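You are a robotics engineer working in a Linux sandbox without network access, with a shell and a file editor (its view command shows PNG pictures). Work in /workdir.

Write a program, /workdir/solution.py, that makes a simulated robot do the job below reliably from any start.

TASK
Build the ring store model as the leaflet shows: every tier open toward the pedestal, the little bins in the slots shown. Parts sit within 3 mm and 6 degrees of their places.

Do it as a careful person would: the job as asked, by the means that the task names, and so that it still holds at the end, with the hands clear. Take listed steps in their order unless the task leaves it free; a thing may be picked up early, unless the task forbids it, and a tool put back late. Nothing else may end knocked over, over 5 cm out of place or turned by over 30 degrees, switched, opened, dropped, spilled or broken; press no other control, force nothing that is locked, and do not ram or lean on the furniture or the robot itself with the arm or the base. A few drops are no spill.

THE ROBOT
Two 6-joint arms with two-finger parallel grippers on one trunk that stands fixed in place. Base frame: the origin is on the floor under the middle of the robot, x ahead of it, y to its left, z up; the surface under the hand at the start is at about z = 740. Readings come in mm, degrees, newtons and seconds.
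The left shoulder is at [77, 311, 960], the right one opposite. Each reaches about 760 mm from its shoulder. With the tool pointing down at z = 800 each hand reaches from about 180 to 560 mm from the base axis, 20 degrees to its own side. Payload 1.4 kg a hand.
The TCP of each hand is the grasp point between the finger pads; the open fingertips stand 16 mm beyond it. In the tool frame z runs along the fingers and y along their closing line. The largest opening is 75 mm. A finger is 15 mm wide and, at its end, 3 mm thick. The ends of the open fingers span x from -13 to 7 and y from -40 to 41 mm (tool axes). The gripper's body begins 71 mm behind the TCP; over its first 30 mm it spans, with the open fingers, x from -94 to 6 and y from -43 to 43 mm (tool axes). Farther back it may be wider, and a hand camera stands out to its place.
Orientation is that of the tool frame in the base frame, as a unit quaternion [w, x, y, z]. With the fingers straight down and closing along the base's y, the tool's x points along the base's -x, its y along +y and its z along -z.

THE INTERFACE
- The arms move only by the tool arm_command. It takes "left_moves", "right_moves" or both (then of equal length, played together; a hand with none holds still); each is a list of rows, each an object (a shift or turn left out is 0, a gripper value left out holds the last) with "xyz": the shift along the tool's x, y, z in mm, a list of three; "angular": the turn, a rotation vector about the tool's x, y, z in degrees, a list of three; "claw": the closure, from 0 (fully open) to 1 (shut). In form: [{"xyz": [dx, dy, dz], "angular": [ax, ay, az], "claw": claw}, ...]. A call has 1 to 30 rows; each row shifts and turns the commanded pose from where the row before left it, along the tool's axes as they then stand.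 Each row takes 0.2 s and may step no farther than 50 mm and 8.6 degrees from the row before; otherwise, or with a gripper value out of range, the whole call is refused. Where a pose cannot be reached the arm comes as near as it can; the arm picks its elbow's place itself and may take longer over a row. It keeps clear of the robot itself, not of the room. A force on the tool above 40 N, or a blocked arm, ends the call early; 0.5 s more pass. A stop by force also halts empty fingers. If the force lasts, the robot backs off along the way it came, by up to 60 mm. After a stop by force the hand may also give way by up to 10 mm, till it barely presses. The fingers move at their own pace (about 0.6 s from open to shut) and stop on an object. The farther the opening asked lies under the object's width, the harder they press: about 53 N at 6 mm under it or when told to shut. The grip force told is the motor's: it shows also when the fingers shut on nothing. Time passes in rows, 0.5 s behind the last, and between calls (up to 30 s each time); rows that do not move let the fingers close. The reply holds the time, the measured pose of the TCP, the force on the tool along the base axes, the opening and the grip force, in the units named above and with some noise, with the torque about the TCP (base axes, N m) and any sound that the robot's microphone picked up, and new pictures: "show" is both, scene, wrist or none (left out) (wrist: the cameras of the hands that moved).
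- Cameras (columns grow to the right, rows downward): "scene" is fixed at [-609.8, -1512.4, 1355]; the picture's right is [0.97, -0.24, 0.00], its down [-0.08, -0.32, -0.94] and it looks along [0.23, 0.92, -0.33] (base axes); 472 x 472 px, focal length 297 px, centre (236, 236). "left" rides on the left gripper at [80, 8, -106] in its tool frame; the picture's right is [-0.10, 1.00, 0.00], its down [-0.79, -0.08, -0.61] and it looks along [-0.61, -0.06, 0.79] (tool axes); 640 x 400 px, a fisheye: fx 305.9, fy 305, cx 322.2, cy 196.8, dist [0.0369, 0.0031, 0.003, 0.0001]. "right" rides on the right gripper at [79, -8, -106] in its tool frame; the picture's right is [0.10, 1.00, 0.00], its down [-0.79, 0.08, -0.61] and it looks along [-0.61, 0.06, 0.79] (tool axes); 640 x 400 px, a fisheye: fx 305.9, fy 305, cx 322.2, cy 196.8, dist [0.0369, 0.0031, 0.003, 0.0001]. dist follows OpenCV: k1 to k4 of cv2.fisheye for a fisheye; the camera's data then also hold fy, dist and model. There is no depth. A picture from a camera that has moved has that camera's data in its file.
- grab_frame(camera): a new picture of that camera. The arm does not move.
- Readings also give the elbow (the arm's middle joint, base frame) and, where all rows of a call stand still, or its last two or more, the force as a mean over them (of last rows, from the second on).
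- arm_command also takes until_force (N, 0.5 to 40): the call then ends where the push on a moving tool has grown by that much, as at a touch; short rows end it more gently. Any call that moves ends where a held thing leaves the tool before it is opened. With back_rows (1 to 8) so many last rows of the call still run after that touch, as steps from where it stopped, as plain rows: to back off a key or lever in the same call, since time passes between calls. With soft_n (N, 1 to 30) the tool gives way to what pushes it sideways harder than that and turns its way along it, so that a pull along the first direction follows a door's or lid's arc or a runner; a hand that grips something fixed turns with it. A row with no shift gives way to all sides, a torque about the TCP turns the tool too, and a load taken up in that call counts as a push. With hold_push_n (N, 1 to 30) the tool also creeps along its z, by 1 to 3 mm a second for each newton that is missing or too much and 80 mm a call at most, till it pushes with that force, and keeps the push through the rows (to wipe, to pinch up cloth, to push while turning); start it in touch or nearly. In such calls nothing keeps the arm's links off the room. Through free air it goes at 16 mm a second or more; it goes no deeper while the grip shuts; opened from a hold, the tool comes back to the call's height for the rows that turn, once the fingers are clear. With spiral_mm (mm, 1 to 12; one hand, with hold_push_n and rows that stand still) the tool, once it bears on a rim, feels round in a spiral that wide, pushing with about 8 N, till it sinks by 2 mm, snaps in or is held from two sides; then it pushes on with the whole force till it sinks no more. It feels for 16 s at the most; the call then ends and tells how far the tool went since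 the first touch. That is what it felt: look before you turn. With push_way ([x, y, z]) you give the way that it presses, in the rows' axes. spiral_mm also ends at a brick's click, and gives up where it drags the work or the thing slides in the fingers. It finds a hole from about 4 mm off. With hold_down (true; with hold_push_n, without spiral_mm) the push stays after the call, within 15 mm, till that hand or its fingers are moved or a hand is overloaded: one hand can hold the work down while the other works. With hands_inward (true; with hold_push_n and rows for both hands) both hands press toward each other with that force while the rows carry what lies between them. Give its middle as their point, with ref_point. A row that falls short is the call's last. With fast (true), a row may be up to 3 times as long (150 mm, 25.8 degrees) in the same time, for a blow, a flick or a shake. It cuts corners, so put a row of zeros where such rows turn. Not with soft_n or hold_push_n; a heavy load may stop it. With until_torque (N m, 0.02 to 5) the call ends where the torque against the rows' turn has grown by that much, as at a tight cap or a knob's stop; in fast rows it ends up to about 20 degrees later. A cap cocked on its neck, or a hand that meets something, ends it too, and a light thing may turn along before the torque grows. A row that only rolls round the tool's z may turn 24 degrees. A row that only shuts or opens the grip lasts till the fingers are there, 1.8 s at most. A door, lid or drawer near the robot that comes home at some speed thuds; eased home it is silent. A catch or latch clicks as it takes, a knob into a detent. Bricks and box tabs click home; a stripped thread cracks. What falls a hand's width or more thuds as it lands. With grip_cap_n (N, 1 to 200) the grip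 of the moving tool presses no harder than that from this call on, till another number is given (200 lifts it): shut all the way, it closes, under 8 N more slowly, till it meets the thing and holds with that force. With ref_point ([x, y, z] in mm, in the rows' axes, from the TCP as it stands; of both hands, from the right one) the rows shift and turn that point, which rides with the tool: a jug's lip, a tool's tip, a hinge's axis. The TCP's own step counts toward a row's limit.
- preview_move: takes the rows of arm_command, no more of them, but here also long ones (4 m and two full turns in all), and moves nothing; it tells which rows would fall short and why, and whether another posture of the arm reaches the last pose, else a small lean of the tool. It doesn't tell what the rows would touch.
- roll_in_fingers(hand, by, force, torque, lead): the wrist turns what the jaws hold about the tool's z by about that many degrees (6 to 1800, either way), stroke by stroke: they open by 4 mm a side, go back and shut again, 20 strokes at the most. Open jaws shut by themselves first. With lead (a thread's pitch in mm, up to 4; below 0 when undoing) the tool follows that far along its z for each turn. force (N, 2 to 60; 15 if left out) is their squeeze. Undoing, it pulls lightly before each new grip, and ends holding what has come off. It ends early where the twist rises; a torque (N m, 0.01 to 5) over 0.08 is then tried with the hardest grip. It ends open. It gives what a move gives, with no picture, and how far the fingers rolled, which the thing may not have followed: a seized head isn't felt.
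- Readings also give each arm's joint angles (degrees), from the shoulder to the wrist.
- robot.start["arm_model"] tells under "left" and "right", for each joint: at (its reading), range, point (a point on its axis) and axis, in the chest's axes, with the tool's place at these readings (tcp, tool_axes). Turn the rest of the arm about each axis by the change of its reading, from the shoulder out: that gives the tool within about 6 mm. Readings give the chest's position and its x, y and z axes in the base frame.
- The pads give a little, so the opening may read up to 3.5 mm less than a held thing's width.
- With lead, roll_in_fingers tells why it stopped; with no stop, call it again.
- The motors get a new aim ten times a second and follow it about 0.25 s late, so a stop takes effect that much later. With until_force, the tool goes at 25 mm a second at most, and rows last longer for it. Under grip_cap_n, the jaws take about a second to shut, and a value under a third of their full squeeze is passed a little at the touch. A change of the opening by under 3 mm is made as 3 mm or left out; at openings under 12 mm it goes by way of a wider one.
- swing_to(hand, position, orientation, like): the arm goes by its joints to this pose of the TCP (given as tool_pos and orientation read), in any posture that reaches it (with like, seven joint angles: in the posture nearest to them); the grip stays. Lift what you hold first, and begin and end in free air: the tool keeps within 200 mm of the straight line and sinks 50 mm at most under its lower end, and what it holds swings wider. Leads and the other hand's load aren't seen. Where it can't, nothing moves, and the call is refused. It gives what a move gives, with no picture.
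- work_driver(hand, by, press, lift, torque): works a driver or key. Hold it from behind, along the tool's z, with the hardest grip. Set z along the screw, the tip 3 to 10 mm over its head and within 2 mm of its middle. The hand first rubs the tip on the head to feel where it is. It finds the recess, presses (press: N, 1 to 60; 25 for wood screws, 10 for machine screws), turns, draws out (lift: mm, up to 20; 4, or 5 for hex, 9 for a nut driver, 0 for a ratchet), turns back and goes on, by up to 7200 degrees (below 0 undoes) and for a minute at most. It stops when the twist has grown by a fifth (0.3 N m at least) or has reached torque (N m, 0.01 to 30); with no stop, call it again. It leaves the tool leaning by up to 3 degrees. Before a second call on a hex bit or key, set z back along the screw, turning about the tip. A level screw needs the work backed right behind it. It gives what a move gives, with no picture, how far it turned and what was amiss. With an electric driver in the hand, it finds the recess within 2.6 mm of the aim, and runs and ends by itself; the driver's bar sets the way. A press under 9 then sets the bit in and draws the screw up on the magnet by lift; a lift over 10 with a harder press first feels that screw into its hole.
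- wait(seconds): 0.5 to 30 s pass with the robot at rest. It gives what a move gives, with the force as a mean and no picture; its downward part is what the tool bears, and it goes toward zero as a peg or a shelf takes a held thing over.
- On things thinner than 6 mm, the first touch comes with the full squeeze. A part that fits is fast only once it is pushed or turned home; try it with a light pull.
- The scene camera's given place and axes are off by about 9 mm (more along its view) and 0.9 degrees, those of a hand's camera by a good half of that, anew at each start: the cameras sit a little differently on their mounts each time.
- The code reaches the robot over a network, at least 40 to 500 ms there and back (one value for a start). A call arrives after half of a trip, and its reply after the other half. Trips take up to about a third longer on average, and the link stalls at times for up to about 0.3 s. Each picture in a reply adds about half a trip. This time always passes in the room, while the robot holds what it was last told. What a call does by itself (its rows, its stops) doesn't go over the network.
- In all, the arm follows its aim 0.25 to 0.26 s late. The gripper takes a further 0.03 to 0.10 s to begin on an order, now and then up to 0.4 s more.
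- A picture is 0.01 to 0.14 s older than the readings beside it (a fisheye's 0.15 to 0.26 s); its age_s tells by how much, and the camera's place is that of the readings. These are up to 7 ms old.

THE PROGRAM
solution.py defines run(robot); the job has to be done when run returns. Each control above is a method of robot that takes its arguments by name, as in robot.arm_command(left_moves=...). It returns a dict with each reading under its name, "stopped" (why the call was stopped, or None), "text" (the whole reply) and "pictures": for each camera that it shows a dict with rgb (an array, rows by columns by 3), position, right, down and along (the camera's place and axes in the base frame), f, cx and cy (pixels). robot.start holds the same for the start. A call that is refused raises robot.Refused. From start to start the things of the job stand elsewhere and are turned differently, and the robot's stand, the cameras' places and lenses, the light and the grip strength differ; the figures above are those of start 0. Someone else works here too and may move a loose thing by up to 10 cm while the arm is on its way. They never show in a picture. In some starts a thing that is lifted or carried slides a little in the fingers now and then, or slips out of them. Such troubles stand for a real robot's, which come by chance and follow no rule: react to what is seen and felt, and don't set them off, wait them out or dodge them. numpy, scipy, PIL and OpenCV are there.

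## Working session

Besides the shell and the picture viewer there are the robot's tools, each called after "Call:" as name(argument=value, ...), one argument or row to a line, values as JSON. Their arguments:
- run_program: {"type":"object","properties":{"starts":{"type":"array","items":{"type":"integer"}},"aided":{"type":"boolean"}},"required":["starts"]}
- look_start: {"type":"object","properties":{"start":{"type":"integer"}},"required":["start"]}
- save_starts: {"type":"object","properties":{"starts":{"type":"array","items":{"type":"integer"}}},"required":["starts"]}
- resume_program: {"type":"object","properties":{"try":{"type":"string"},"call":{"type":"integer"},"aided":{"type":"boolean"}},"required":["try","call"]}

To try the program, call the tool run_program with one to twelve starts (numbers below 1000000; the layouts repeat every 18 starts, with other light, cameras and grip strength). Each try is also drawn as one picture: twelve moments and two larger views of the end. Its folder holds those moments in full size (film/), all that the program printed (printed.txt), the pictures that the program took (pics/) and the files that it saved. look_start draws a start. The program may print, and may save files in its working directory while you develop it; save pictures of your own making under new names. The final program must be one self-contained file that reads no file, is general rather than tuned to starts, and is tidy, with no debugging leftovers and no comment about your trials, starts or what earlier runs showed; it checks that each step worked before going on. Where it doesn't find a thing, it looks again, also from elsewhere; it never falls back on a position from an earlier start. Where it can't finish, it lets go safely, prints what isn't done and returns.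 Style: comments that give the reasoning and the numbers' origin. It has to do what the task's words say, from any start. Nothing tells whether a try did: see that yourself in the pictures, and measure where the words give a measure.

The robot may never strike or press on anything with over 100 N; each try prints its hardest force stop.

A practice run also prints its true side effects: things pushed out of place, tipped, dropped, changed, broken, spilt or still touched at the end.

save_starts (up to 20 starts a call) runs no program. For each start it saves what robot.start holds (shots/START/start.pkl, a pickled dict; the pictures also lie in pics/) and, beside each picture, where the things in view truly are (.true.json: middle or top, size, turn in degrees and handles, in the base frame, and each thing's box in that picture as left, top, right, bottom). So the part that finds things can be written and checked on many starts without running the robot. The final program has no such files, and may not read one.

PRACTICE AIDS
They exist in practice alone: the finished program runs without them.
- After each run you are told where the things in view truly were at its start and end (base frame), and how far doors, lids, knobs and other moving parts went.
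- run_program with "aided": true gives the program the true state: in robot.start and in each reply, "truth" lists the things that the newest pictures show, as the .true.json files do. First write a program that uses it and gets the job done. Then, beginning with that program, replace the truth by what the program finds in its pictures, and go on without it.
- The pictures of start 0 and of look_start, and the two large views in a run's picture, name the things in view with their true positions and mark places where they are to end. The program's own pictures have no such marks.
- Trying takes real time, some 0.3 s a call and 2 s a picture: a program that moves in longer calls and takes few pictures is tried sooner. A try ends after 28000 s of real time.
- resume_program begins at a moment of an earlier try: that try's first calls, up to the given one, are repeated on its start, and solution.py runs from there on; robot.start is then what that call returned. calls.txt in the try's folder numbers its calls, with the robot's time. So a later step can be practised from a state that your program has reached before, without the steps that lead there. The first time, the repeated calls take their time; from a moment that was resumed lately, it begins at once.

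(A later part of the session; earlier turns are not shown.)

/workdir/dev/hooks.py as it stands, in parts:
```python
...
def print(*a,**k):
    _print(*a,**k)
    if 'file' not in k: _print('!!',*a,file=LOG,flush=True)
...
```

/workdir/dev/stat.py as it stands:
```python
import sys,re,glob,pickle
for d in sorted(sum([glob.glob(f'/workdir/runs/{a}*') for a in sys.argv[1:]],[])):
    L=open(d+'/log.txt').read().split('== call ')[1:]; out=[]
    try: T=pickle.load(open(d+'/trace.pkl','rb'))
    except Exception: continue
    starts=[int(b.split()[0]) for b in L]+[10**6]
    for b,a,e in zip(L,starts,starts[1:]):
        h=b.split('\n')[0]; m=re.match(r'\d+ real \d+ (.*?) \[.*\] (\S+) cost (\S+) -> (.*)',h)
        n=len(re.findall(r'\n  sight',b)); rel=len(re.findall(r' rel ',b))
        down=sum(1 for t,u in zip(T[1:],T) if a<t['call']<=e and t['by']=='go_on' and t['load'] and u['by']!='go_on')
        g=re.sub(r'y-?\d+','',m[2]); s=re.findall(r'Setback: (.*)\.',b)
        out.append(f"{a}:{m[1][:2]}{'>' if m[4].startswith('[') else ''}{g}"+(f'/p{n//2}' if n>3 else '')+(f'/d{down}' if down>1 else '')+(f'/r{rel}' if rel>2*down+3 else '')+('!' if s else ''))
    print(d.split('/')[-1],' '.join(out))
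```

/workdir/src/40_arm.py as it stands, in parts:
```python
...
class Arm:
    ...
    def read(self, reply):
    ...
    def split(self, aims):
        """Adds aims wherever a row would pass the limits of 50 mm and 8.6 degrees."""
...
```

Call:
run_program(
  starts=[56,57,58,59,60,61],
)

```text
start 56: the program ran to its end; ended at 1564 s after 475 calls; force stops 0; side effects: none; picture: runs/043_start56/film.png
truly, at the start (base frame, mm): model base middle [417.0, -162.0, 751.0], turned -179.0 degrees; rack tier middle [228.0, -253.0, 762.0], turned 0.0 degrees; rack tier middle [293.0, 33.0, 762.0], turned -84.0 degrees; rack tier middle [280.0, 345.0, 762.0], turned -128.0 degrees; model bin middle [233.0, -382.0, 755.0], turned 29.0 degrees; model bin middle [510.0, -329.0, 755.0], turned -142.0 degrees; rack tier middle [500.0, 43.0, 762.0], turned -151.0 degrees; rack tier middle [315.0, 151.0, 762.0], turned -102.0 degrees; rack tier middle [304.0, 240.0, 762.0], turned 8.0 degrees; model bin middle [380.0, -632.0, 755.0], turned -157.0 degrees; model bin middle [275.0, -628.0, 755.0], turned -80.0 degrees; rack tier middle [385.0, 19.0, 762.0], turned 15.0 degrees; rack tier middle [434.0, 143.0, 762.0], turned -96.0 degrees; rack tier middle [449.0, 255.0, 762.0], turned 68.0 degrees; model bin middle [512.0, -511.0, 755.0], turned -73.0 degrees; model bin middle [466.0, -604.0, 755.0], turned -128.0 degrees
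truly, at the end (base frame, mm): model base middle [417.0, -162.0, 751.0], turned -179.0 degrees; rack tier middle [498.0, -204.0, 776.0], turned -144.0 degrees; rack tier middle [498.0, -204.0, 815.0], turned -144.0 degrees; rack tier middle [337.0, -206.0, 854.0], turned 145.0 degrees; model bin middle [417.0, -228.0, 850.0], turned 0.0 degrees; model bin middle [496.0, -202.0, 772.0], turned -145.0 degrees; rack tier middle [418.0, -231.0, 815.0], turned -179.0 degrees; rack tier middle [337.0, -207.0, 776.0], turned 146.0 degrees; rack tier middle [498.0, -204.0, 854.0], turned -144.0 degrees; model bin middle [417.0, -227.0, 811.0], turned 0.0 degrees; model bin middle [338.0, -203.0, 772.0], turned -35.0 degrees; rack tier middle [418.0, -230.0, 776.0], turned -179.0 degrees; rack tier middle [337.0, -207.0, 815.0], turned 145.0 degrees; rack tier middle [418.0, -231.0, 854.0], turned -180.0 degrees; model bin middle [338.0, -204.0, 811.0], turned -35.0 degrees; model bin middle [341.0, -203.0, 850.0], turned -35.0 degrees
Setback: a tier is not where it was.
calls 475 MB 397 real 814 missing []

start 57: the program ran to its end; ended at 1569 s after 479 calls; force stops 0; side effects: none; picture: runs/043_start57/film.png
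truly, at the start (base frame, mm): model base middle [445.0, -10.0, 751.0], turned -90.0 degrees; rack tier middle [274.0, 192.0, 762.0], turned -3.0 degrees; rack tier middle [277.0, 62.0, 762.0], turned -81.0 degrees; rack tier middle [289.0, 434.0, 762.0], turned 105.0 degrees; model bin middle [275.0, -49.0, 755.0], turned 60.0 degrees; model bin middle [598.0, -246.0, 755.0], turned -18.0 degrees; rack tier middle [305.0, 305.0, 762.0], turned 178.0 degrees; rack tier middle [365.0, 198.0, 762.0], turned 144.0 degrees; rack tier middle [372.0, 407.0, 762.0], turned -5.0 degrees; model bin middle [295.0, -347.0, 755.0], turned 83.0 degrees; model bin middle [441.0, -361.0, 755.0], turned 70.0 degrees; rack tier middle [685.0, 313.0, 762.0], turned 143.0 degrees; rack tier middle [467.0, 280.0, 762.0], turned 65.0 degrees; rack tier middle [471.0, 431.0, 762.0], turned 53.0 degrees; model bin middle [365.0, -230.0, 755.0], turned 61.0 degrees; model bin middle [595.0, -163.0, 755.0], turned -166.0 degrees
truly, at the end (base frame, mm): model base middle [445.0, -10.0, 751.0], turned -90.0 degrees; rack tier middle [488.0, -91.0, 776.0], turned -125.0 degrees; rack tier middle [488.0, -91.0, 815.0], turned -125.0 degrees; rack tier middle [488.0, 70.0, 854.0], turned -55.0 degrees; model bin middle [485.0, -89.0, 811.0], turned -125.0 degrees; model bin middle [511.0, -11.0, 811.0], turned -91.0 degrees; rack tier middle [488.0, 70.0, 815.0], turned -55.0 degrees; rack tier middle [514.0, -10.0, 776.0], turned -91.0 degrees; rack tier middle [489.0, 71.0, 776.0], turned -55.0 degrees; model bin middle [485.0, -89.0, 850.0], turned -125.0 degrees; model bin middle [486.0, -89.0, 772.0], turned 54.0 degrees; rack tier middle [488.0, -91.0, 854.0], turned -125.0 degrees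; rack tier middle [514.0, -11.0, 854.0], turned -91.0 degrees; rack tier middle [514.0, -10.0, 815.0], turned -91.0 degrees; model bin middle [486.0, 68.0, 850.0], turned 125.0 degrees; model bin middle [511.0, -11.0, 850.0], turned -90.0 degrees
Setback: a tier is not where it was.
calls 479 MB 401 real 831 missing []

start 58: the program ran to its end; ended at 1236 s after 411 calls; force stops 0; side effects: none; picture: runs/043_start58/film.png
truly, at the start (base frame, mm): model base middle [441.0, -156.0, 751.0], turned -94.0 degrees; rack tier middle [231.0, -78.0, 762.0], turned 35.0 degrees; rack tier middle [242.0, 159.0, 762.0], turned -133.0 degrees; rack tier middle [228.0, 55.0, 762.0], turned 129.0 degrees; model bin middle [190.0, -680.0, 755.0], turned 5.0 degrees; model bin middle [285.0, -472.0, 755.0], turned 140.0 degrees; rack tier middle [362.0, 54.0, 762.0], turned -80.0 degrees; rack tier middle [247.0, 267.0, 762.0], turned 53.0 degrees; rack tier middle [344.0, 264.0, 762.0], turned 103.0 degrees; model bin middle [253.0, -565.0, 755.0], turned 130.0 degrees; model bin middle [371.0, -539.0, 755.0], turned -22.0 degrees; rack tier middle [348.0, 170.0, 762.0], turned -146.0 degrees; rack tier middle [429.0, 137.0, 762.0], turned -87.0 degrees; rack tier middle [656.0, 127.0, 762.0], turned -47.0 degrees; model bin middle [386.0, -368.0, 755.0], turned -46.0 degrees; model bin middle [463.0, -397.0, 755.0], turned 93.0 degrees
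truly, at the end (base frame, mm): model base middle [441.0, -156.0, 751.0], turned -94.0 degrees; rack tier middle [479.0, -240.0, 815.0], turned -129.0 degrees; rack tier middle [479.0, -240.0, 776.0], turned -129.0 degrees; rack tier middle [490.0, -78.0, 815.0], turned -59.0 degrees; model bin middle [505.0, -161.0, 850.0], turned 85.0 degrees; model bin middle [477.0, -238.0, 772.0], turned 51.0 degrees; rack tier middle [490.0, -78.0, 776.0], turned -59.0 degrees; rack tier middle [479.0, -240.0, 854.0], turned -129.0 degrees; rack tier middle [510.0, -161.0, 854.0], turned -94.0 degrees; model bin middle [506.0, -161.0, 811.0], turned -94.0 degrees; model bin middle [476.0, -239.0, 850.0], turned 49.0 degrees; rack tier middle [510.0, -161.0, 815.0], turned -94.0 degrees; rack tier middle [510.0, -161.0, 776.0], turned -94.0 degrees; rack tier middle [490.0, -79.0, 854.0], turned -59.0 degrees; model bin middle [487.0, -80.0, 772.0], turned -60.0 degrees; model bin middle [475.0, -238.0, 811.0], turned 51.0 degrees
calls 411 MB 377 real 686 missing []

start 59: the program ran to its end; ended at 1297 s after 422 calls; force stops 0; side effects: none; picture: runs/043_start59/film.png
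truly, at the start (base frame, mm): model base middle [404.0, -174.0, 751.0], turned -89.0 degrees; rack tier middle [226.0, -79.0, 762.0], turned -83.0 degrees; rack tier middle [237.0, 39.0, 762.0], turned 128.0 degrees; rack tier middle [230.0, 217.0, 762.0], turned -102.0 degrees; model bin middle [234.0, -166.0, 755.0], turned -79.0 degrees; model bin middle [267.0, -397.0, 755.0], turned -17.0 degrees; rack tier middle [417.0, 42.0, 762.0], turned 84.0 degrees; rack tier middle [329.0, 70.0, 762.0], turned -84.0 degrees; rack tier middle [342.0, 175.0, 762.0], turned 115.0 degrees; model bin middle [277.0, -514.0, 755.0], turned -102.0 degrees; model bin middle [564.0, -554.0, 755.0], turned -134.0 degrees; rack tier middle [351.0, 276.0, 762.0], turned -128.0 degrees; rack tier middle [433.0, 169.0, 762.0], turned -75.0 degrees; rack tier middle [578.0, 296.0, 762.0], turned 21.0 degrees; model bin middle [393.0, -463.0, 755.0], turned 32.0 degrees; model bin middle [439.0, -357.0, 755.0], turned -75.0 degrees
truly, at the end (base frame, mm): model base middle [404.0, -174.0, 751.0], turned -89.0 degrees; rack tier middle [449.0, -254.0, 776.0], turned -124.0 degrees; rack tier middle [449.0, -253.0, 854.0], turned -124.0 degrees; rack tier middle [449.0, -254.0, 815.0], turned -124.0 degrees; model bin middle [443.0, -94.0, 850.0], turned -55.0 degrees; model bin middle [443.0, -94.0, 772.0], turned 126.0 degrees; rack tier middle [473.0, -172.0, 776.0], turned -89.0 degrees; rack tier middle [445.0, -92.0, 776.0], turned -54.0 degrees; rack tier middle [472.0, -172.0, 854.0], turned -88.0 degrees; model bin middle [445.0, -252.0, 850.0], turned -125.0 degrees; model bin middle [469.0, -173.0, 850.0], turned -88.0 degrees; rack tier middle [473.0, -172.0, 815.0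], turned -88.0 degrees; rack tier middle [445.0, -92.0, 815.0], turned -54.0 degrees; rack tier middle [445.0, -91.0, 854.0], turned -54.0 degrees; model bin middle [446.0, -252.0, 811.0], turned 56.0 degrees; model bin middle [447.0, -252.0, 772.0], turned -124.0 degrees
Setback: the right arm fell short: stopped in row 6 (right hand): the held thing left the tool; the commanded pose is now the measured one.
Setback: the figure has slipped out of the fingers.
calls 422 MB 394 real 708 missing []

start 60: the program ran to its end; ended at 1632 s after 476 calls; force stops 0; side effects: none; picture: runs/043_start60/film.png
truly, at the start (base frame, mm): model base middle [473.0, -31.0, 751.0], turned -77.0 degrees; rack tier middle [288.0, -72.0, 762.0], turned 90.0 degrees; rack tier middle [277.0, 126.0, 762.0], turned -136.0 degrees; rack tier middle [290.0, 251.0, 762.0], turned -140.0 degrees; model bin middle [278.0, -175.0, 755.0], turned -120.0 degrees; model bin middle [382.0, -253.0, 755.0], turned -1.0 degrees; rack tier middle [382.0, 191.0, 762.0], turned -95.0 degrees; rack tier middle [487.0, 208.0, 762.0], turned -57.0 degrees; rack tier middle [366.0, 380.0, 762.0], turned -176.0 degrees; model bin middle [302.0, -375.0, 755.0], turned -77.0 degrees; model bin middle [508.0, -410.0, 755.0], turned 118.0 degrees; rack tier middle [423.0, 513.0, 762.0], turned -107.0 degrees; rack tier middle [700.0, 281.0, 762.0], turned -114.0 degrees; rack tier middle [489.0, 359.0, 762.0], turned 145.0 degrees; model bin middle [369.0, -447.0, 755.0], turned 81.0 degrees; model bin middle [630.0, -329.0, 755.0], turned 160.0 degrees
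truly, at the end (base frame, mm): model base middle [473.0, -31.0, 751.0], turned -77.0 degrees; rack tier middle [498.0, 58.0, 854.0], turned -42.0 degrees; rack tier middle [534.0, -100.0, 854.0], turned -112.0 degrees; model bin middle [497.0, 55.0, 850.0], turned 138.0 degrees; model bin middle [531.0, -98.0, 811.0], turned -113.0 degrees; rack tier middle [497.0, 58.0, 776.0], turned -42.0 degrees; rack tier middle [534.0, -100.0, 776.0], turned -112.0 degrees; rack tier middle [498.0, 58.0, 815.0], turned -42.0 degrees; model bin middle [531.0, -98.0, 850.0], turned -112.0 degrees; model bin middle [531.0, -98.0, 772.0], turned 68.0 degrees; rack tier middle [541.0, -15.0, 776.0], turned -77.0 degrees; rack tier middle [534.0, -100.0, 815.0], turned -112.0 degrees; rack tier middle [541.0, -15.0, 854.0], turned -77.0 degrees; model bin middle [496.0, 56.0, 772.0], turned 139.0 degrees; model bin middle [538.0, -15.0, 850.0], turned 104.0 degrees; model bin middle [538.0, -15.0, 811.0], turned -77.0 degrees
Setback: a tier is not where it was.
Setback: a tier is not where it was.
calls 476 MB 438 real 863 missing []

start 61: the program ran to its end; ended at 1514 s after 463 calls; force stops 0; side effects: none; picture: runs/043_start61/film.png
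truly, at the start (base frame, mm): model base middle [395.0, -10.0, 751.0], turned -90.0 degrees; rack tier middle [224.0, 210.0, 762.0], turned -11.0 degrees; rack tier middle [326.0, 386.0, 762.0], turned -170.0 degrees; rack tier middle [225.0, 357.0, 762.0], turned -85.0 degrees; model bin middle [572.0, -305.0, 755.0], turned 162.0 degrees; model bin middle [294.0, -347.0, 755.0], turned 143.0 degrees; rack tier middle [324.0, 205.0, 762.0], turned -18.0 degrees; rack tier middle [229.0, 52.0, 762.0], turned -12.0 degrees; rack tier middle [314.0, 531.0, 762.0], turned -139.0 degrees; model bin middle [231.0, -49.0, 755.0], turned -64.0 degrees; model bin middle [377.0, -531.0, 755.0], turned -140.0 degrees; rack tier middle [438.0, 278.0, 762.0], turned 0.0 degrees; rack tier middle [511.0, 469.0, 762.0], turned -70.0 degrees; rack tier middle [419.0, 407.0, 762.0], turned 142.0 degrees; model bin middle [298.0, -425.0, 755.0], turned 88.0 degrees; model bin middle [221.0, -218.0, 755.0], turned -77.0 degrees
truly, at the end (base frame, mm): model base middle [395.0, -10.0, 751.0], turned -90.0 degrees; rack tier middle [439.0, -92.0, 854.0], turned -125.0 degrees; rack tier middle [464.0, -10.0, 815.0], turned -90.0 degrees; rack tier middle [464.0, -10.0, 854.0], turned -90.0 degrees; model bin middle [460.0, -9.0, 811.0], turned 89.0 degrees; model bin middle [436.0, 69.0, 772.0], turned 124.0 degrees; rack tier middle [438.0, 71.0, 776.0], turned -55.0 degrees; rack tier middle [438.0, -92.0, 815.0], turned -125.0 degrees; rack tier middle [439.0, -91.0, 776.0], turned -125.0 degrees; model bin middle [459.0, -10.0, 850.0], turned 90.0 degrees; model bin middle [437.0, -89.0, 772.0], turned -126.0 degrees; rack tier middle [438.0, 71.0, 815.0], turned -55.0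 degrees; rack tier middle [464.0, -10.0, 776.0], turned -90.0 degrees; rack tier middle [438.0, 71.0, 854.0], turned -55.0 degrees; model bin middle [434.0, -90.0, 850.0], turned 56.0 degrees; model bin middle [434.0, 66.0, 850.0], turned -56.0 degrees
calls 463 MB 388 real 776 missing []
```

```bash
cd /workdir; ls runs/043_start61; python dev/stat.py 043 | cut -c1-520; python - <<'EOF'
import re,glob,numpy as np
X=[]
for f in sorted(glob.glob('/workdir/runs/04*/log.txt')+glob.glob('/workdir/runs/03[6-9]*/log.txt')):
    for b in open(f).read().split('== call ')[1:]:
        if '-> bin' in b.split('\n')[0]:
            for m in re.finditer(r'sits (\w+) \[(.*?)\] \[(.*?)\]',b): X.append([m[1]=='True']+[float(v) for v in m[3].split()])
X=np.array(X); X[:,4]=(X[:,4]+90)%180-90; G=X[X[:,0]>0]; d=np.hypot(G[:,1],G[:,2])
print(len(X),len(G),G[:,1:].mean(0).round(2),G[:,1:].std(0).round(2),np.percentile(d,[50,75,90,95,99]).round(2))
EOF
```

```text
calls.txt
film
film.png
log.txt
m
pics
printed.txt
rec.pkl
solution.py
st
trace.pkl
043_start56 28:ti>Rw44p-20 40:tiRw58p10 52:tiRw58p10 69:tiRw58p0 88:biRw16p10 102:biRw16p10/d2 126:tiRw58p0 142:tiRw44p20! 152:tiRw58p10 167:tiRw44p40 185:biRw16p10/p2 204:biRw16p10/d2 223:tiRw58p40 242:ti>Lw58p10 254:tiRw58p20 275:ti>Lw58p0 289:tiRw58p20 306:biRw16p15/p3/d2/r8 339:biRw16p10 356:bi>Rw56p-20 369:biRw16p-5 386:be>Lw9p-10 402:beRw9p10 421:siRw60p-10 436:peRw31p-10 454:fiRw18p0
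043_start57 32:tiLw58p10 50:tiRw58p25 68:tiLw58p25! 77:tiLw58p25 94:biRw16p10 109:biRw16p30 125:tiLw58p10 140:tiRw44p10 155:tiLw44p30 178:biRw16p15 197:biRw16p40/p2/d2/r8 229:tiLw58p-10 248:tiLw44p30 269:ti>Lw44p40/p2 287:tiLw58p35 304:biRw16p-5/p2/d4/r12 344:bi>Rw16p5 357:biRw16p35 372:bi>Rw56p25 385:biRw16p40 399:beLw9p20/d2/r9 428:siRw60p20 442:peRw31p10 460:fiLw18p20
043_start58 32:tiRw58p10/d2 51:tiRw58p-10 66:tiRw58p35 84:biRw16p10 100:biRw16p5 115:tiRw44p20 130:tiRw44p-10 148:tiRw58p45 164:biRw16p5/d2 182:biRw16p5 199:tiLw44p45 215:ti>Lw58p10 227:tiRw58p20 242:ti>Lw58p-10 254:tiRw58p20/p2 274:biRw16p15/d2 293:biRw16p5 308:biRw16p15/d2 327:beLw9p40/d2/r11 365:siRw5p20 380:peRw31p10 393:fiRw18p40
043_start59 37:tiRw58p10 50:tiRw58p-10 67:tiRw44p20 83:biRw16p10/d2 101:biRw16p10/d2 122:tiLw44p25 137:tiRw44p40 152:tiRw44p30 167:biRw16p10/d2 186:biRw16p10 201:tiLw44p25 219:tiRw44p0 235:tiRw44p20 250:biRw16p25 266:biRw16p-5/d2 286:bi>Rw16p-15 298:biRw16p15 312:be>Lw9p10 325:beRw9p25/d2 345:siRw60p20 363:peRw31p10 378:fiRw18p25! 394:fi>Rw48p30 406:fiRw18p20
043_start60 26:tiLw58p10 39:tiLw58p35 58:tiLw58p40/d2 78:biRw16p15 92:biRw16p30 109:tiLw58p0 123:tiLw58p40/p2 144:tiLw44p30 163:biRw16p20 181:biRw16p25 194:tiLw58p-10 211:ti>Lw58p10 224:tiRw58p25/p2 243:ti>Lw58p10! 251:ti>Lw58p30! 271:ti>Lw58p-30 283:tiLw44p30 306:bi>Rw16p0 319:biRw16p25 335:bi>Rw16p-10 347:biRw16p30/d2 369:bi>Rw56p25 381:biRw16p35/d3 403:beLw9p20/p2 426:siRw60p20 442:peRw31p10 457:fiRw18p10
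043_start61 34:fi>Rw18p20 48:tiLw58p10 67:tiLw58p20/p2 86:tiLw58p25 107:biRw16p10 121:biRw16p20/d2 144:tiLw58p10 161:tiLw58p20 179:tiRw58p0 198:biRw16p10 212:biRw16p20 227:tiLw58p-10 245:ti>Lw58p-10 258:tiLw58p25 274:ti>Lw44p-10 287:tiRw58p20 306:biRw16p0/d3 333:biLw16p40/d2 357:bi>Rw16p-15 370:biLw16p40/d2 393:beLw9p25 409:siRw60p20 426:peRw31p10 443:fiRw18p20
229 221 [ 0.    0.14  0.95 -0.19] [0.77 0.8  0.44 0.65] [1.02 1.35 1.63 1.8  2.  ]
```

```bash
cd /workdir && ls && wc -l src/*.py && ls dev | head -50 && free -m
```

```text
dev
pics
runs
shots
solution.py
src
start0
summ.py
   202 src/10_geom.py
   164 src/20_models.py
   184 src/30_vision.py
   262 src/40_arm.py
   306 src/50_find.py
   380 src/55_plan.py
   515 src/60_task.py
  2013 total
beamx.py
cal3.py
desc.py
dev.py
draw.py
ends.py
eye2.py
fallen.py
fing0.py
fit3.py
fitbase.py
fitfing.py
fitparts.py
fitparts2.py
fittier.py
fric.py
good1.py
heights.py
hooks.py
inhand.py
keep.pkl
kinfit.py
lastfirst.py
lay0.pkl
lay10.pkl
lay11.pkl
lay12.pkl
lay13.pkl
lay17.pkl
lay2.pkl
lay4.pkl
lay9.pkl
lib0.py
log6.pkl
log7.pkl
log8.pkl
lookat.py
noise.py
nudge.py
off.py
old.py
ph.py
pics.py
pnp6.pkl
rect.py
rect2.py
rep.py
replay.py
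resurvey.py
rim.py
               total        used        free      shared  buff/cache   available
Mem:            3984         369        3341          13         518        3615
Swap:              0           0           0
```

```bash
cd /workdir && cat src/10_geom.py src/20_models.py
```

```text
from collections import namedtuple
from contextlib import contextmanager
from copy import copy
from functools import lru_cache
from itertools import product

import cv2
import numpy as np
from scipy.optimize import least_squares
from scipy.spatial import ConvexHull
from scipy.spatial.transform import Rotation

# ---------------------------------------------------------------------------
# Poses (4 x 4 matrices; mm and degrees throughout)
# ---------------------------------------------------------------------------

RAD = np.pi / 180


def rot(axis, angle):
    """Pose that turns about the x, y or z axis (0, 1, 2); for several angles, a stack of poses."""
    c, s = np.cos(angle * RAD), np.sin(angle * RAD)
    i, j = (axis + 1) % 3, (axis + 2) % 3
    T = np.zeros(np.shape(angle) + (4, 4))
    T[..., axis, axis] = T[..., 3, 3] = 1
    T[..., i, i], T[..., i, j], T[..., j, i], T[..., j, j] = c, -s, s, c
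    return T


def shift(x, y, z):
    T = np.eye(4)
    T[:3, 3] = x, y, z
    return T


def raised(T, height):
    return shift(0, 0, height) @ T


def upright(x, y, z, yaw):
    return shift(x, y, z) @ rot(2, yaw)


def from_vector(v):
    """Pose from a shift (first three) and a rotation vector (last three)."""
    T = shift(*v[:3])
    T[:3, :3] = cv2.Rodrigues(np.asarray(v[3:], float) * RAD)[0]
    return T


def to_vector(T):
    return np.r_[T[:3, 3], Rotation.from_matrix(T[:3, :3]).as_rotvec(degrees=True)]


inverse = np.linalg.inv


def apply(T, points):
    if T.ndim > 2:
        return points @ T[..., :3, :3].swapaxes(-1, -2) + T[..., None, :3, 3]
    return np.asarray(points) @ T[:3, :3].T + T[:3, 3]


def gap(a, b):
    return np.linalg.norm(a[:2, 3] - b[:2, 3])


def yaw_of(T):
    return np.arctan2(T[1, 0] - T[0, 1], T[0, 0] + T[1, 1]) / RAD


def levelled(T, z):
    return upright(*T[:2, 3], z, yaw_of(T))


def tilt_of(T):
    return np.arccos(np.clip(T[2, 2], -1, 1)) / RAD


def wrap(angle, period=360):
    return (angle + period / 2) % period - period / 2


def unit(v):
    return v / (np.linalg.norm(v, axis=-1, keepdims=True) + 1e-12)


# ---------------------------------------------------------------------------
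# Shapes: unions of convex solids, each given by its corners
# ---------------------------------------------------------------------------

def box(x0, x1, y0, y1, z0, z1):
    return np.array([[x, y, z] for x in (x0, x1) for y in (y0, y1) for z in (z0, z1)], float)


def ring(radius, z, x=0.0, y=0.0, sides=16):
    a = (np.arange(sides) + 0.5) * 2 * np.pi / sides
    return np.stack([x + radius * np.cos(a), y + radius * np.sin(a), np.full(sides, float(z))], 1)


def cylinder(radius, z0, z1, x=0.0, y=0.0, sides=16):
    return np.vstack([ring(radius, z0, x, y, sides), ring(radius, z1, x, y, sides)])


STEP, ROUND, YELLOW, BLUE = range(4)


class Shape:
    """Convex solids, with points sampled along the edges that a picture can show.

    An edge is a STEP in brightness, a ROUND side that shows only as an outline,
    the middle of a printed YELLOW line, or the outline of a BLUE thing.
    `prints` are (kind, from, to, normal) of lines drawn on a face.
    """

    def __init__(self, solids, prints=(), spacing=2.0, blue=False):
        self.solids = solids
        self.take_measure()
        planes, edges = [], []
        for corners in solids:
            hull = ConvexHull(corners)
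            planes.append(np.unique(hull.equations.round(4), axis=0))
            normals = hull.equations[:, :3]
            for i, others in enumerate(hull.neighbors):
                for k, j in enumerate(others):
                    bend = normals[i] @ normals[j]
                    if i < j and bend < 0.999:
                        a, b = corners[np.delete(hull.simplices[i], k)]
                        kind = BLUE if blue else ROUND if bend > 0.68 else STEP
                        edges.append((kind, a, b, normals[i], normals[j]))
        self.planes = np.vstack(planes)
        ends = np.cumsum([0] + [len(p) for p in planes])
        self.faces = [slice(a, b) for a, b in zip(ends, ends[1:])]      # each solid's rows of the planes
        edges += [(kind, np.array(a, float), np.array(b, float), n, n) for kind, a, b, n in prints]
        rows = []
        for kind, a, b, n1, n2 in edges:
            count = max(1, int(round(np.linalg.norm(b - a) / spacing)))
            for t in (np.arange(count) + 0.5) / count:
                rows.append(np.r_[a + t * (b - a), unit(b - a), n1, n2, kind])
        rows = np.array(rows)
        p, n1, n2 = rows[:, :3], rows[:, 6:9], rows[:, 9:12]
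        # Where another solid continues a face, the edge between them does not show.
        bend = np.sum(n1 * n2, 1, keepdims=True)
        over1 = self.depth(p + 0.05 * n1 - 0.2 * unit(n2 - bend * n1)) < 0
        over2 = self.depth(p + 0.05 * n2 - 0.2 * unit(n1 - bend * n2)) < 0
        beyond = self.depth(p + 0.1 * (n1 + n2)) < 0
        crease = beyond & (over1 != over2)
        keep = crease | ~(over1 | over2 | beyond)
        n1[crease & over1] = n2[crease & over1]
        n2[crease & over2] = n1[crease & over2]
        self.points, self.tangents = p[keep], rows[keep, 3:6]
        self.normals1, self.normals2 = n1[keep], n2[keep]
        self.kinds = rows[keep, 12].astype(int)

    def placed(self, T):
        """The same shape in another frame."""
        shape = copy(self)
        shape.solids = [apply(T, corners) for corners in self.solids]
        shape.planes, shape.points = self.planes @ inverse(T), apply(T, self.points)
        shape.tangents, shape.normals1, shape.normals2 = (
            v @ T[:3, :3].T for v in (self.tangents, self.normals1, self.normals2))
        shape.take_measure()
        return shape

    def take_measure(self):
        self.corners = np.vstack(self.solids)
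        self.low, self.high = self.corners.min(0), self.corners.max(0)
        self.centre = (self.low + self.high) / 2
        self.radius = np.linalg.norm(self.corners - self.centre, axis=1).max()

    def depth(self, points):
        """How far points lie outside the shape (a lower bound); below 0 inside."""
        heights = self.planes[:, :3] @ points.T + self.planes[:, 3:]
        return np.min([heights[i].max(0) for i in self.faces], 0)

    def showing(self, eye):
        """Indices of the edge points that show from eye, and the way out of the shape at each."""
        view = unit(eye - self.points)
        facing1, facing2 = np.sum(view * self.normals1, 1), np.sum(view * self.normals2, 1)
        outline = (self.kinds == ROUND) | (self.kinds == BLUE)
        i = np.flatnonzero(np.where(outline, facing1 * facing2 < 0, np.maximum(facing1, facing2) > 0.03))
        outward = unit(self.normals1[i] + self.normals2[i])
        lifted = self.points[i] + 0.25 * outward
        # A blue outline must not have more blue behind it either.
        keep = ~self.hides(eye, lifted + 80 * (self.kinds[i, None] == BLUE) * unit(lifted - eye))
        return i[keep], outward[keep]

    def hides(self, eye, points, margin=0.0):
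        """Which points lie behind the shape (grown by margin) as seen from eye."""
        rays, middle = points - eye, self.centre - eye
        lengths, reach = np.einsum("ij,ij->i", rays, rays), rays @ middle
        along = (reach / lengths).clip(0, 1)
        near = middle @ middle - along * (2 * reach - along * lengths) < (self.radius + margin) ** 2
        hidden = np.zeros(len(points), bool)
        if near.any():
            slope = (self.planes[:, :3] @ rays[near].T).astype(np.float32)
            height = (self.planes[:, :3] @ eye + self.planes[:, 3] - margin).astype(np.float32)[:, None]
            slope[slope == 0] = 1e-9
            t = -height / slope
            enter, leave = np.where(slope < 0, t, 0), np.where(slope > 0, t, 1)
            hidden[near] = np.any([enter[i].max(0, initial=0) < leave[i].min(0, initial=1) for i in self.faces], 0)
        return hidden


# ---------------------------------------------------------------------------
# The kit. All sizes were measured from close-up pictures of the parts.
# Each part's origin is the middle of its underside; +y is its back.
# ---------------------------------------------------------------------------

TABLE_Z, PLATE_Z = 740.0, 754.0     # the tops of the table and of the base plate, where the base has its origin
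RING = shift(0, -72, 0)         # centre of the ring, where the pedestal stands
TOWER_ANGLES = (35, 0, -35)     # left, middle and right tower as seen from the pedestal
TOWER_RADIUS = 147.1
TIER_HEIGHT = 39.0
STUDS = [(x, y) for x in (-24.5, 24.5) for y in (-17.6, 17.6)]
BIN_IN_TIER = shift(0, -9.7, 2.5)    # as in the leaflet's view from above: flush with the rails' front
SIGN_PLACE = shift(91.65, -75.3, 0)
STICKER = (-127.5, -61.1, -100.2, -33.8)    # the BIN PLAN: left, right, bottom, top
STICKER_COLUMNS, STICKER_ROWS = (-113.5, -94.3, -75.1), (-89.0, -72.8, -56.5)
UP = np.array([0.0, 0.0, 1.0])


def tower_place(tower, level):
    return RING @ rot(2, TOWER_ANGLES[tower]) @ shift(0, TOWER_RADIUS, level * TIER_HEIGHT)


Place = namedtuple("Place", "name kind pose")


def leaflet_steps(bin_plan):
    """The leaflet's steps in their order; each is a list of places on the base for one kind of part."""
    towers, steps = ("left", "middle", "right"), []
    for level in range(3):
        for kind, wanted, within in (("tier", [True] * 3, np.eye(4)), ("bin", bin_plan[level], BIN_IN_TIER)):
            steps.append([Place(f"{kind} {level + 1} of the {towers[t]} tower", kind, tower_place(t, level) @ within)
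                          for t in range(3) if wanted[t]])
    rest = {"beam": RING @ shift(0, 164.7, 3 * TIER_HEIGHT), "sign": SIGN_PLACE, "pedestal": RING,
            "figure": raised(RING, 48.4)}
    return steps + [[Place(kind, kind, pose)] for kind, pose in rest.items()]


def loop(kind, corners, trim=0.0):
    """Printed lines round a polygon on a face that looks up."""
    pairs = zip(np.roll(corners, 1, axis=0), corners)
    return [(kind, a + trim * (b - a), b + trim * (a - b), UP) for a, b in pairs]


def base_shape():
    solids = [box(-140, 140, -110, 110, TABLE_Z - PLATE_Z, 0), apply(RING, cylinder(3, 0, 8, sides=12))]
    solids += [apply(SIGN_PLACE, cylinder(2, 0, 4.5, x, sides=12)) for x in (-20, 20)]
    prints = loop(YELLOW, apply(RING, ring(25.2, 0, sides=48)))
    for tower in range(3):
        T = tower_place(tower, 0)
        solids += [apply(T, cylinder(2, 0, 4.5, x, y, 12)) for x, y in STUDS]
        footprint = [[-33.1, -39.7, 0], [33.1, -39.7, 0], [33.1, 26.5, 0], [-33.1, 26.5, 0]]
        prints += loop(YELLOW, apply(T, footprint), 0.05)
    x0, x1, y0, y1 = STICKER
    prints += loop(STEP, np.array([[x0, y0, 0.4], [x1, y0, 0.4], [x1, y1, 0.4], [x0, y1, 0.4]]))
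    return Shape(solids, prints, 3.0)


def tier_shape():
    top = TIER_HEIGHT
    solids = [box(-20, 20, 18.2, 22.1, 15.8, 23.6), box(-20, 20, 18.1, 22.1, 0, 2.5)]
    for x, y in STUDS:
        solids.append(box(x - 4.5, x + 4.5, y - 4.5, y + 4.5, 0, top))
        solids.append(np.vstack([cylinder(2.05, top, top + 3.5, x, y, 10), ring(1.1, top + 5.1, x, y, 10)]))
    for side in (-1, 1):
        brace = [[24.5 + i * 1.2, y, z + k * 2.6] for i in (-1, 1) for k in (-1, 1)
                 for y, z in ((-13.1, 7.8), (13.1, 33.5))]
        for solid in (box(20.2, 28.8, -13.1, 13.1, top - 4.8, top), box(20.3, 28.7, -13.1, 13.1, 0, 4.2),
                      np.array(brace), box(7.2, 20, -33.9, 18.1, 0, 2.5)):
            solids.append(solid * [side, 1, 1])
    return Shape(solids, spacing=1.8)


def bin_shape():
    def rounded(a, b, z):
        return [[i * x, k * y, z] for i in (-1, 1) for k in (-1, 1) for x, y in ((a, b - 2.3), (a - 2.3, b))]
    mouth = np.array([[-15.9, -25.3, 30.2], [15.9, -25.3, 30.2], [15.9, 25.3, 30.2], [-15.9, 25.3, 30.2]])
    return Shape([np.array(rounded(14.7, 24.2, 0) + rounded(18, 27.3, 28.3)),
                  np.array(rounded(18.6, 28, 28.3) + rounded(18.6, 28, 30.2))], loop(STEP, mouth, 0.06), 1.5, blue=True)


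def beam_shape():
    """Three straight pieces over the towers' backs, and two that join them."""
    def end(angle, x):
        return apply(shift(0, -164.7, 0) @ rot(2, angle), [[x, r, z] for r in (160.2, 169.2) for z in (0, 18)])
    ends = [end(angle, x) for angle in TOWER_ANGLES for x in (-29.1, 29.1)]
    return Shape([np.vstack(pair) for pair in zip(ends, ends[1:])], spacing=2.5)


def sign_shape():
    stripe = [(STEP, [-29.8, side * 2.6, z], [29.8, side * 2.6, z], np.array([0.0, side, 0.0]))
              for side in (-1, 1) for z in (9.6, 17.9)]
    return Shape([box(-30.1, 30.1, -9.1, 9.1, 0, 4.8), box(-30.1, 30.1, -2.6, 2.6, 4.8, 47.9)], stripe, 1.5)


def pedestal_shape():
    steps = ((20, 0, 2.5), (10.8, 2.5, 44.4), (15.6, 44.4, 48.4))
    return Shape([cylinder(*step, sides=24) for step in steps] + [cylinder(2.9, 48.4, 55, sides=12)])


def figure_shape():
    """The little model arm; it reaches out along +y."""
    def roller(radius, half_width, at):
        return cylinder(radius, -half_width, half_width, *at)[:, [2, 0, 1]]

    def link(half_width, half_depth, a, b):
        across = half_depth * unit(b - a)[::-1] * [-1, 1]
        return np.array([[x, *(e + k * across)] for x in (-half_width, half_width) for e in (a, b) for k in (-1, 1)])

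    shoulder, elbow, wrist = np.array([[1.5, 26.6], [-12.2, 67.1], [24, 75.2]])
    return Shape([cylinder(15.2, 0, 6.3), cylinder(12.8, 6.3, 20.9), roller(8.9, 8, shoulder),
                  link(6.6, 5.7, shoulder, elbow), roller(7.9, 9, elbow), link(6.8, 3.2, elbow, wrist),
                  roller(5.4, 9, wrist), box(-7.5, 7.5, 19.2, 28.9, 60.4, 75)])


def leaflet_shape():
    """An A3 sheet that leans back by 30 degrees, away from the robot; its grid and dark panel show well."""
    lean = rot(1, 30) @ rot(2, -90) @ rot(0, 90)
    lines = loop(STEP, np.array([[109, 13, 0], [198, 13, 0], [198, 82, 0], [109, 82, 0]]))
    lines += [(STEP, [x, 9, 0], [x, 274, 0], UP) for x in (-101, 0, 101)]
    lines += [(STEP, [-200, y, 0], [200, y, 0], UP) for y in (98, 186)]
    prints = [(kind, apply(lean, a), apply(lean, b), lean[:3, 2]) for kind, a, b, _ in lines]
    return Shape([apply(lean, box(-212, 212, 0, 301, -1, 0))], prints, 6.0)


SHAPES = {"leaflet": leaflet_shape(), "base": base_shape(), "tier": tier_shape(), "bin": bin_shape(), "beam": beam_shape(),
          "sign": sign_shape(), "pedestal": pedestal_shape(), "figure": figure_shape()}
SYMMETRY = {"bin": 180, "sign": 180, "pedestal": 1}       # turns that make no difference

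# A part that falls may come to rest on another side; lying so, it counts as a kind of its own.
DOWN = {"on its left": (-1, 0, 0), "on its right": (1, 0, 0), "on its front": (0, -1, 0), "on its back": (0, 1, 0),
        "upside down": (0, 0, 1)}
FALLS = {"tier": list(DOWN), "bin": ["on its left", "on its back", "upside down"], "sign": ["on its left", "on its back"],
         "pedestal": ["on its back"], "figure": list(DOWN)[:4]}
Rest = namedtuple("Rest", "part pose")       # which part a kind is, and that part's pose in the kind's frame


def resting(shape, down):
    """The pose of a shape that lies on whichever face about this way down leaves its middle lowest."""
    faces = ConvexHull(shape.corners).equations
    faces = faces[faces[:, :3] @ down > 0.9]
    normal = faces[np.argmax(faces @ np.r_[shape.centre, 1]), :3]
    axis = np.cross(normal, -UP) + [1e-6, 0, 0]
    T = from_vector(np.r_[0, 0, 0, unit(axis) * np.arccos(-normal[2]) / RAD])
    lying = shape.placed(T)
    return shift(*-lying.centre[:2], -lying.low[2]) @ T


RESTS = {kind: Rest(kind, np.eye(4)) for kind in SHAPES}
RESTS.update({f"{part} {side}": Rest(part, resting(SHAPES[part], DOWN[side])) for part in FALLS for side in FALLS[part]})
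SHAPES = {kind: SHAPES[rest.part].placed(rest.pose) for kind, rest in RESTS.items()}
KINDS = {part: [kind for kind, rest in RESTS.items() if rest.part == part] for part, _ in RESTS.values()}

# A finger in the tool frame, in cuts from its tip up: z, camera-side x, far x, thickness.
FINGER_CUTS = np.array([[16, 5, -7.2, 3.4], [-5, 5.7, -23.7, 6.3], [-30, 8.6, -39, 12.9], [-58, 11, -70, 22.6]])


@lru_cache(maxsize=64)
def finger_shape(opening):
    cuts = [np.array([[near, 0, z], [near - 1, thick, z], [far, 0, z], [far, thick / 2, z]])
            for z, near, far, thick in FINGER_CUTS]
    return Shape([(np.vstack(pair) + [0, opening / 2, 0]) * [1, side, 1]
                  for side in (-1, 1) for pair in zip(cuts, cuts[1:])], spacing=1.5)
```

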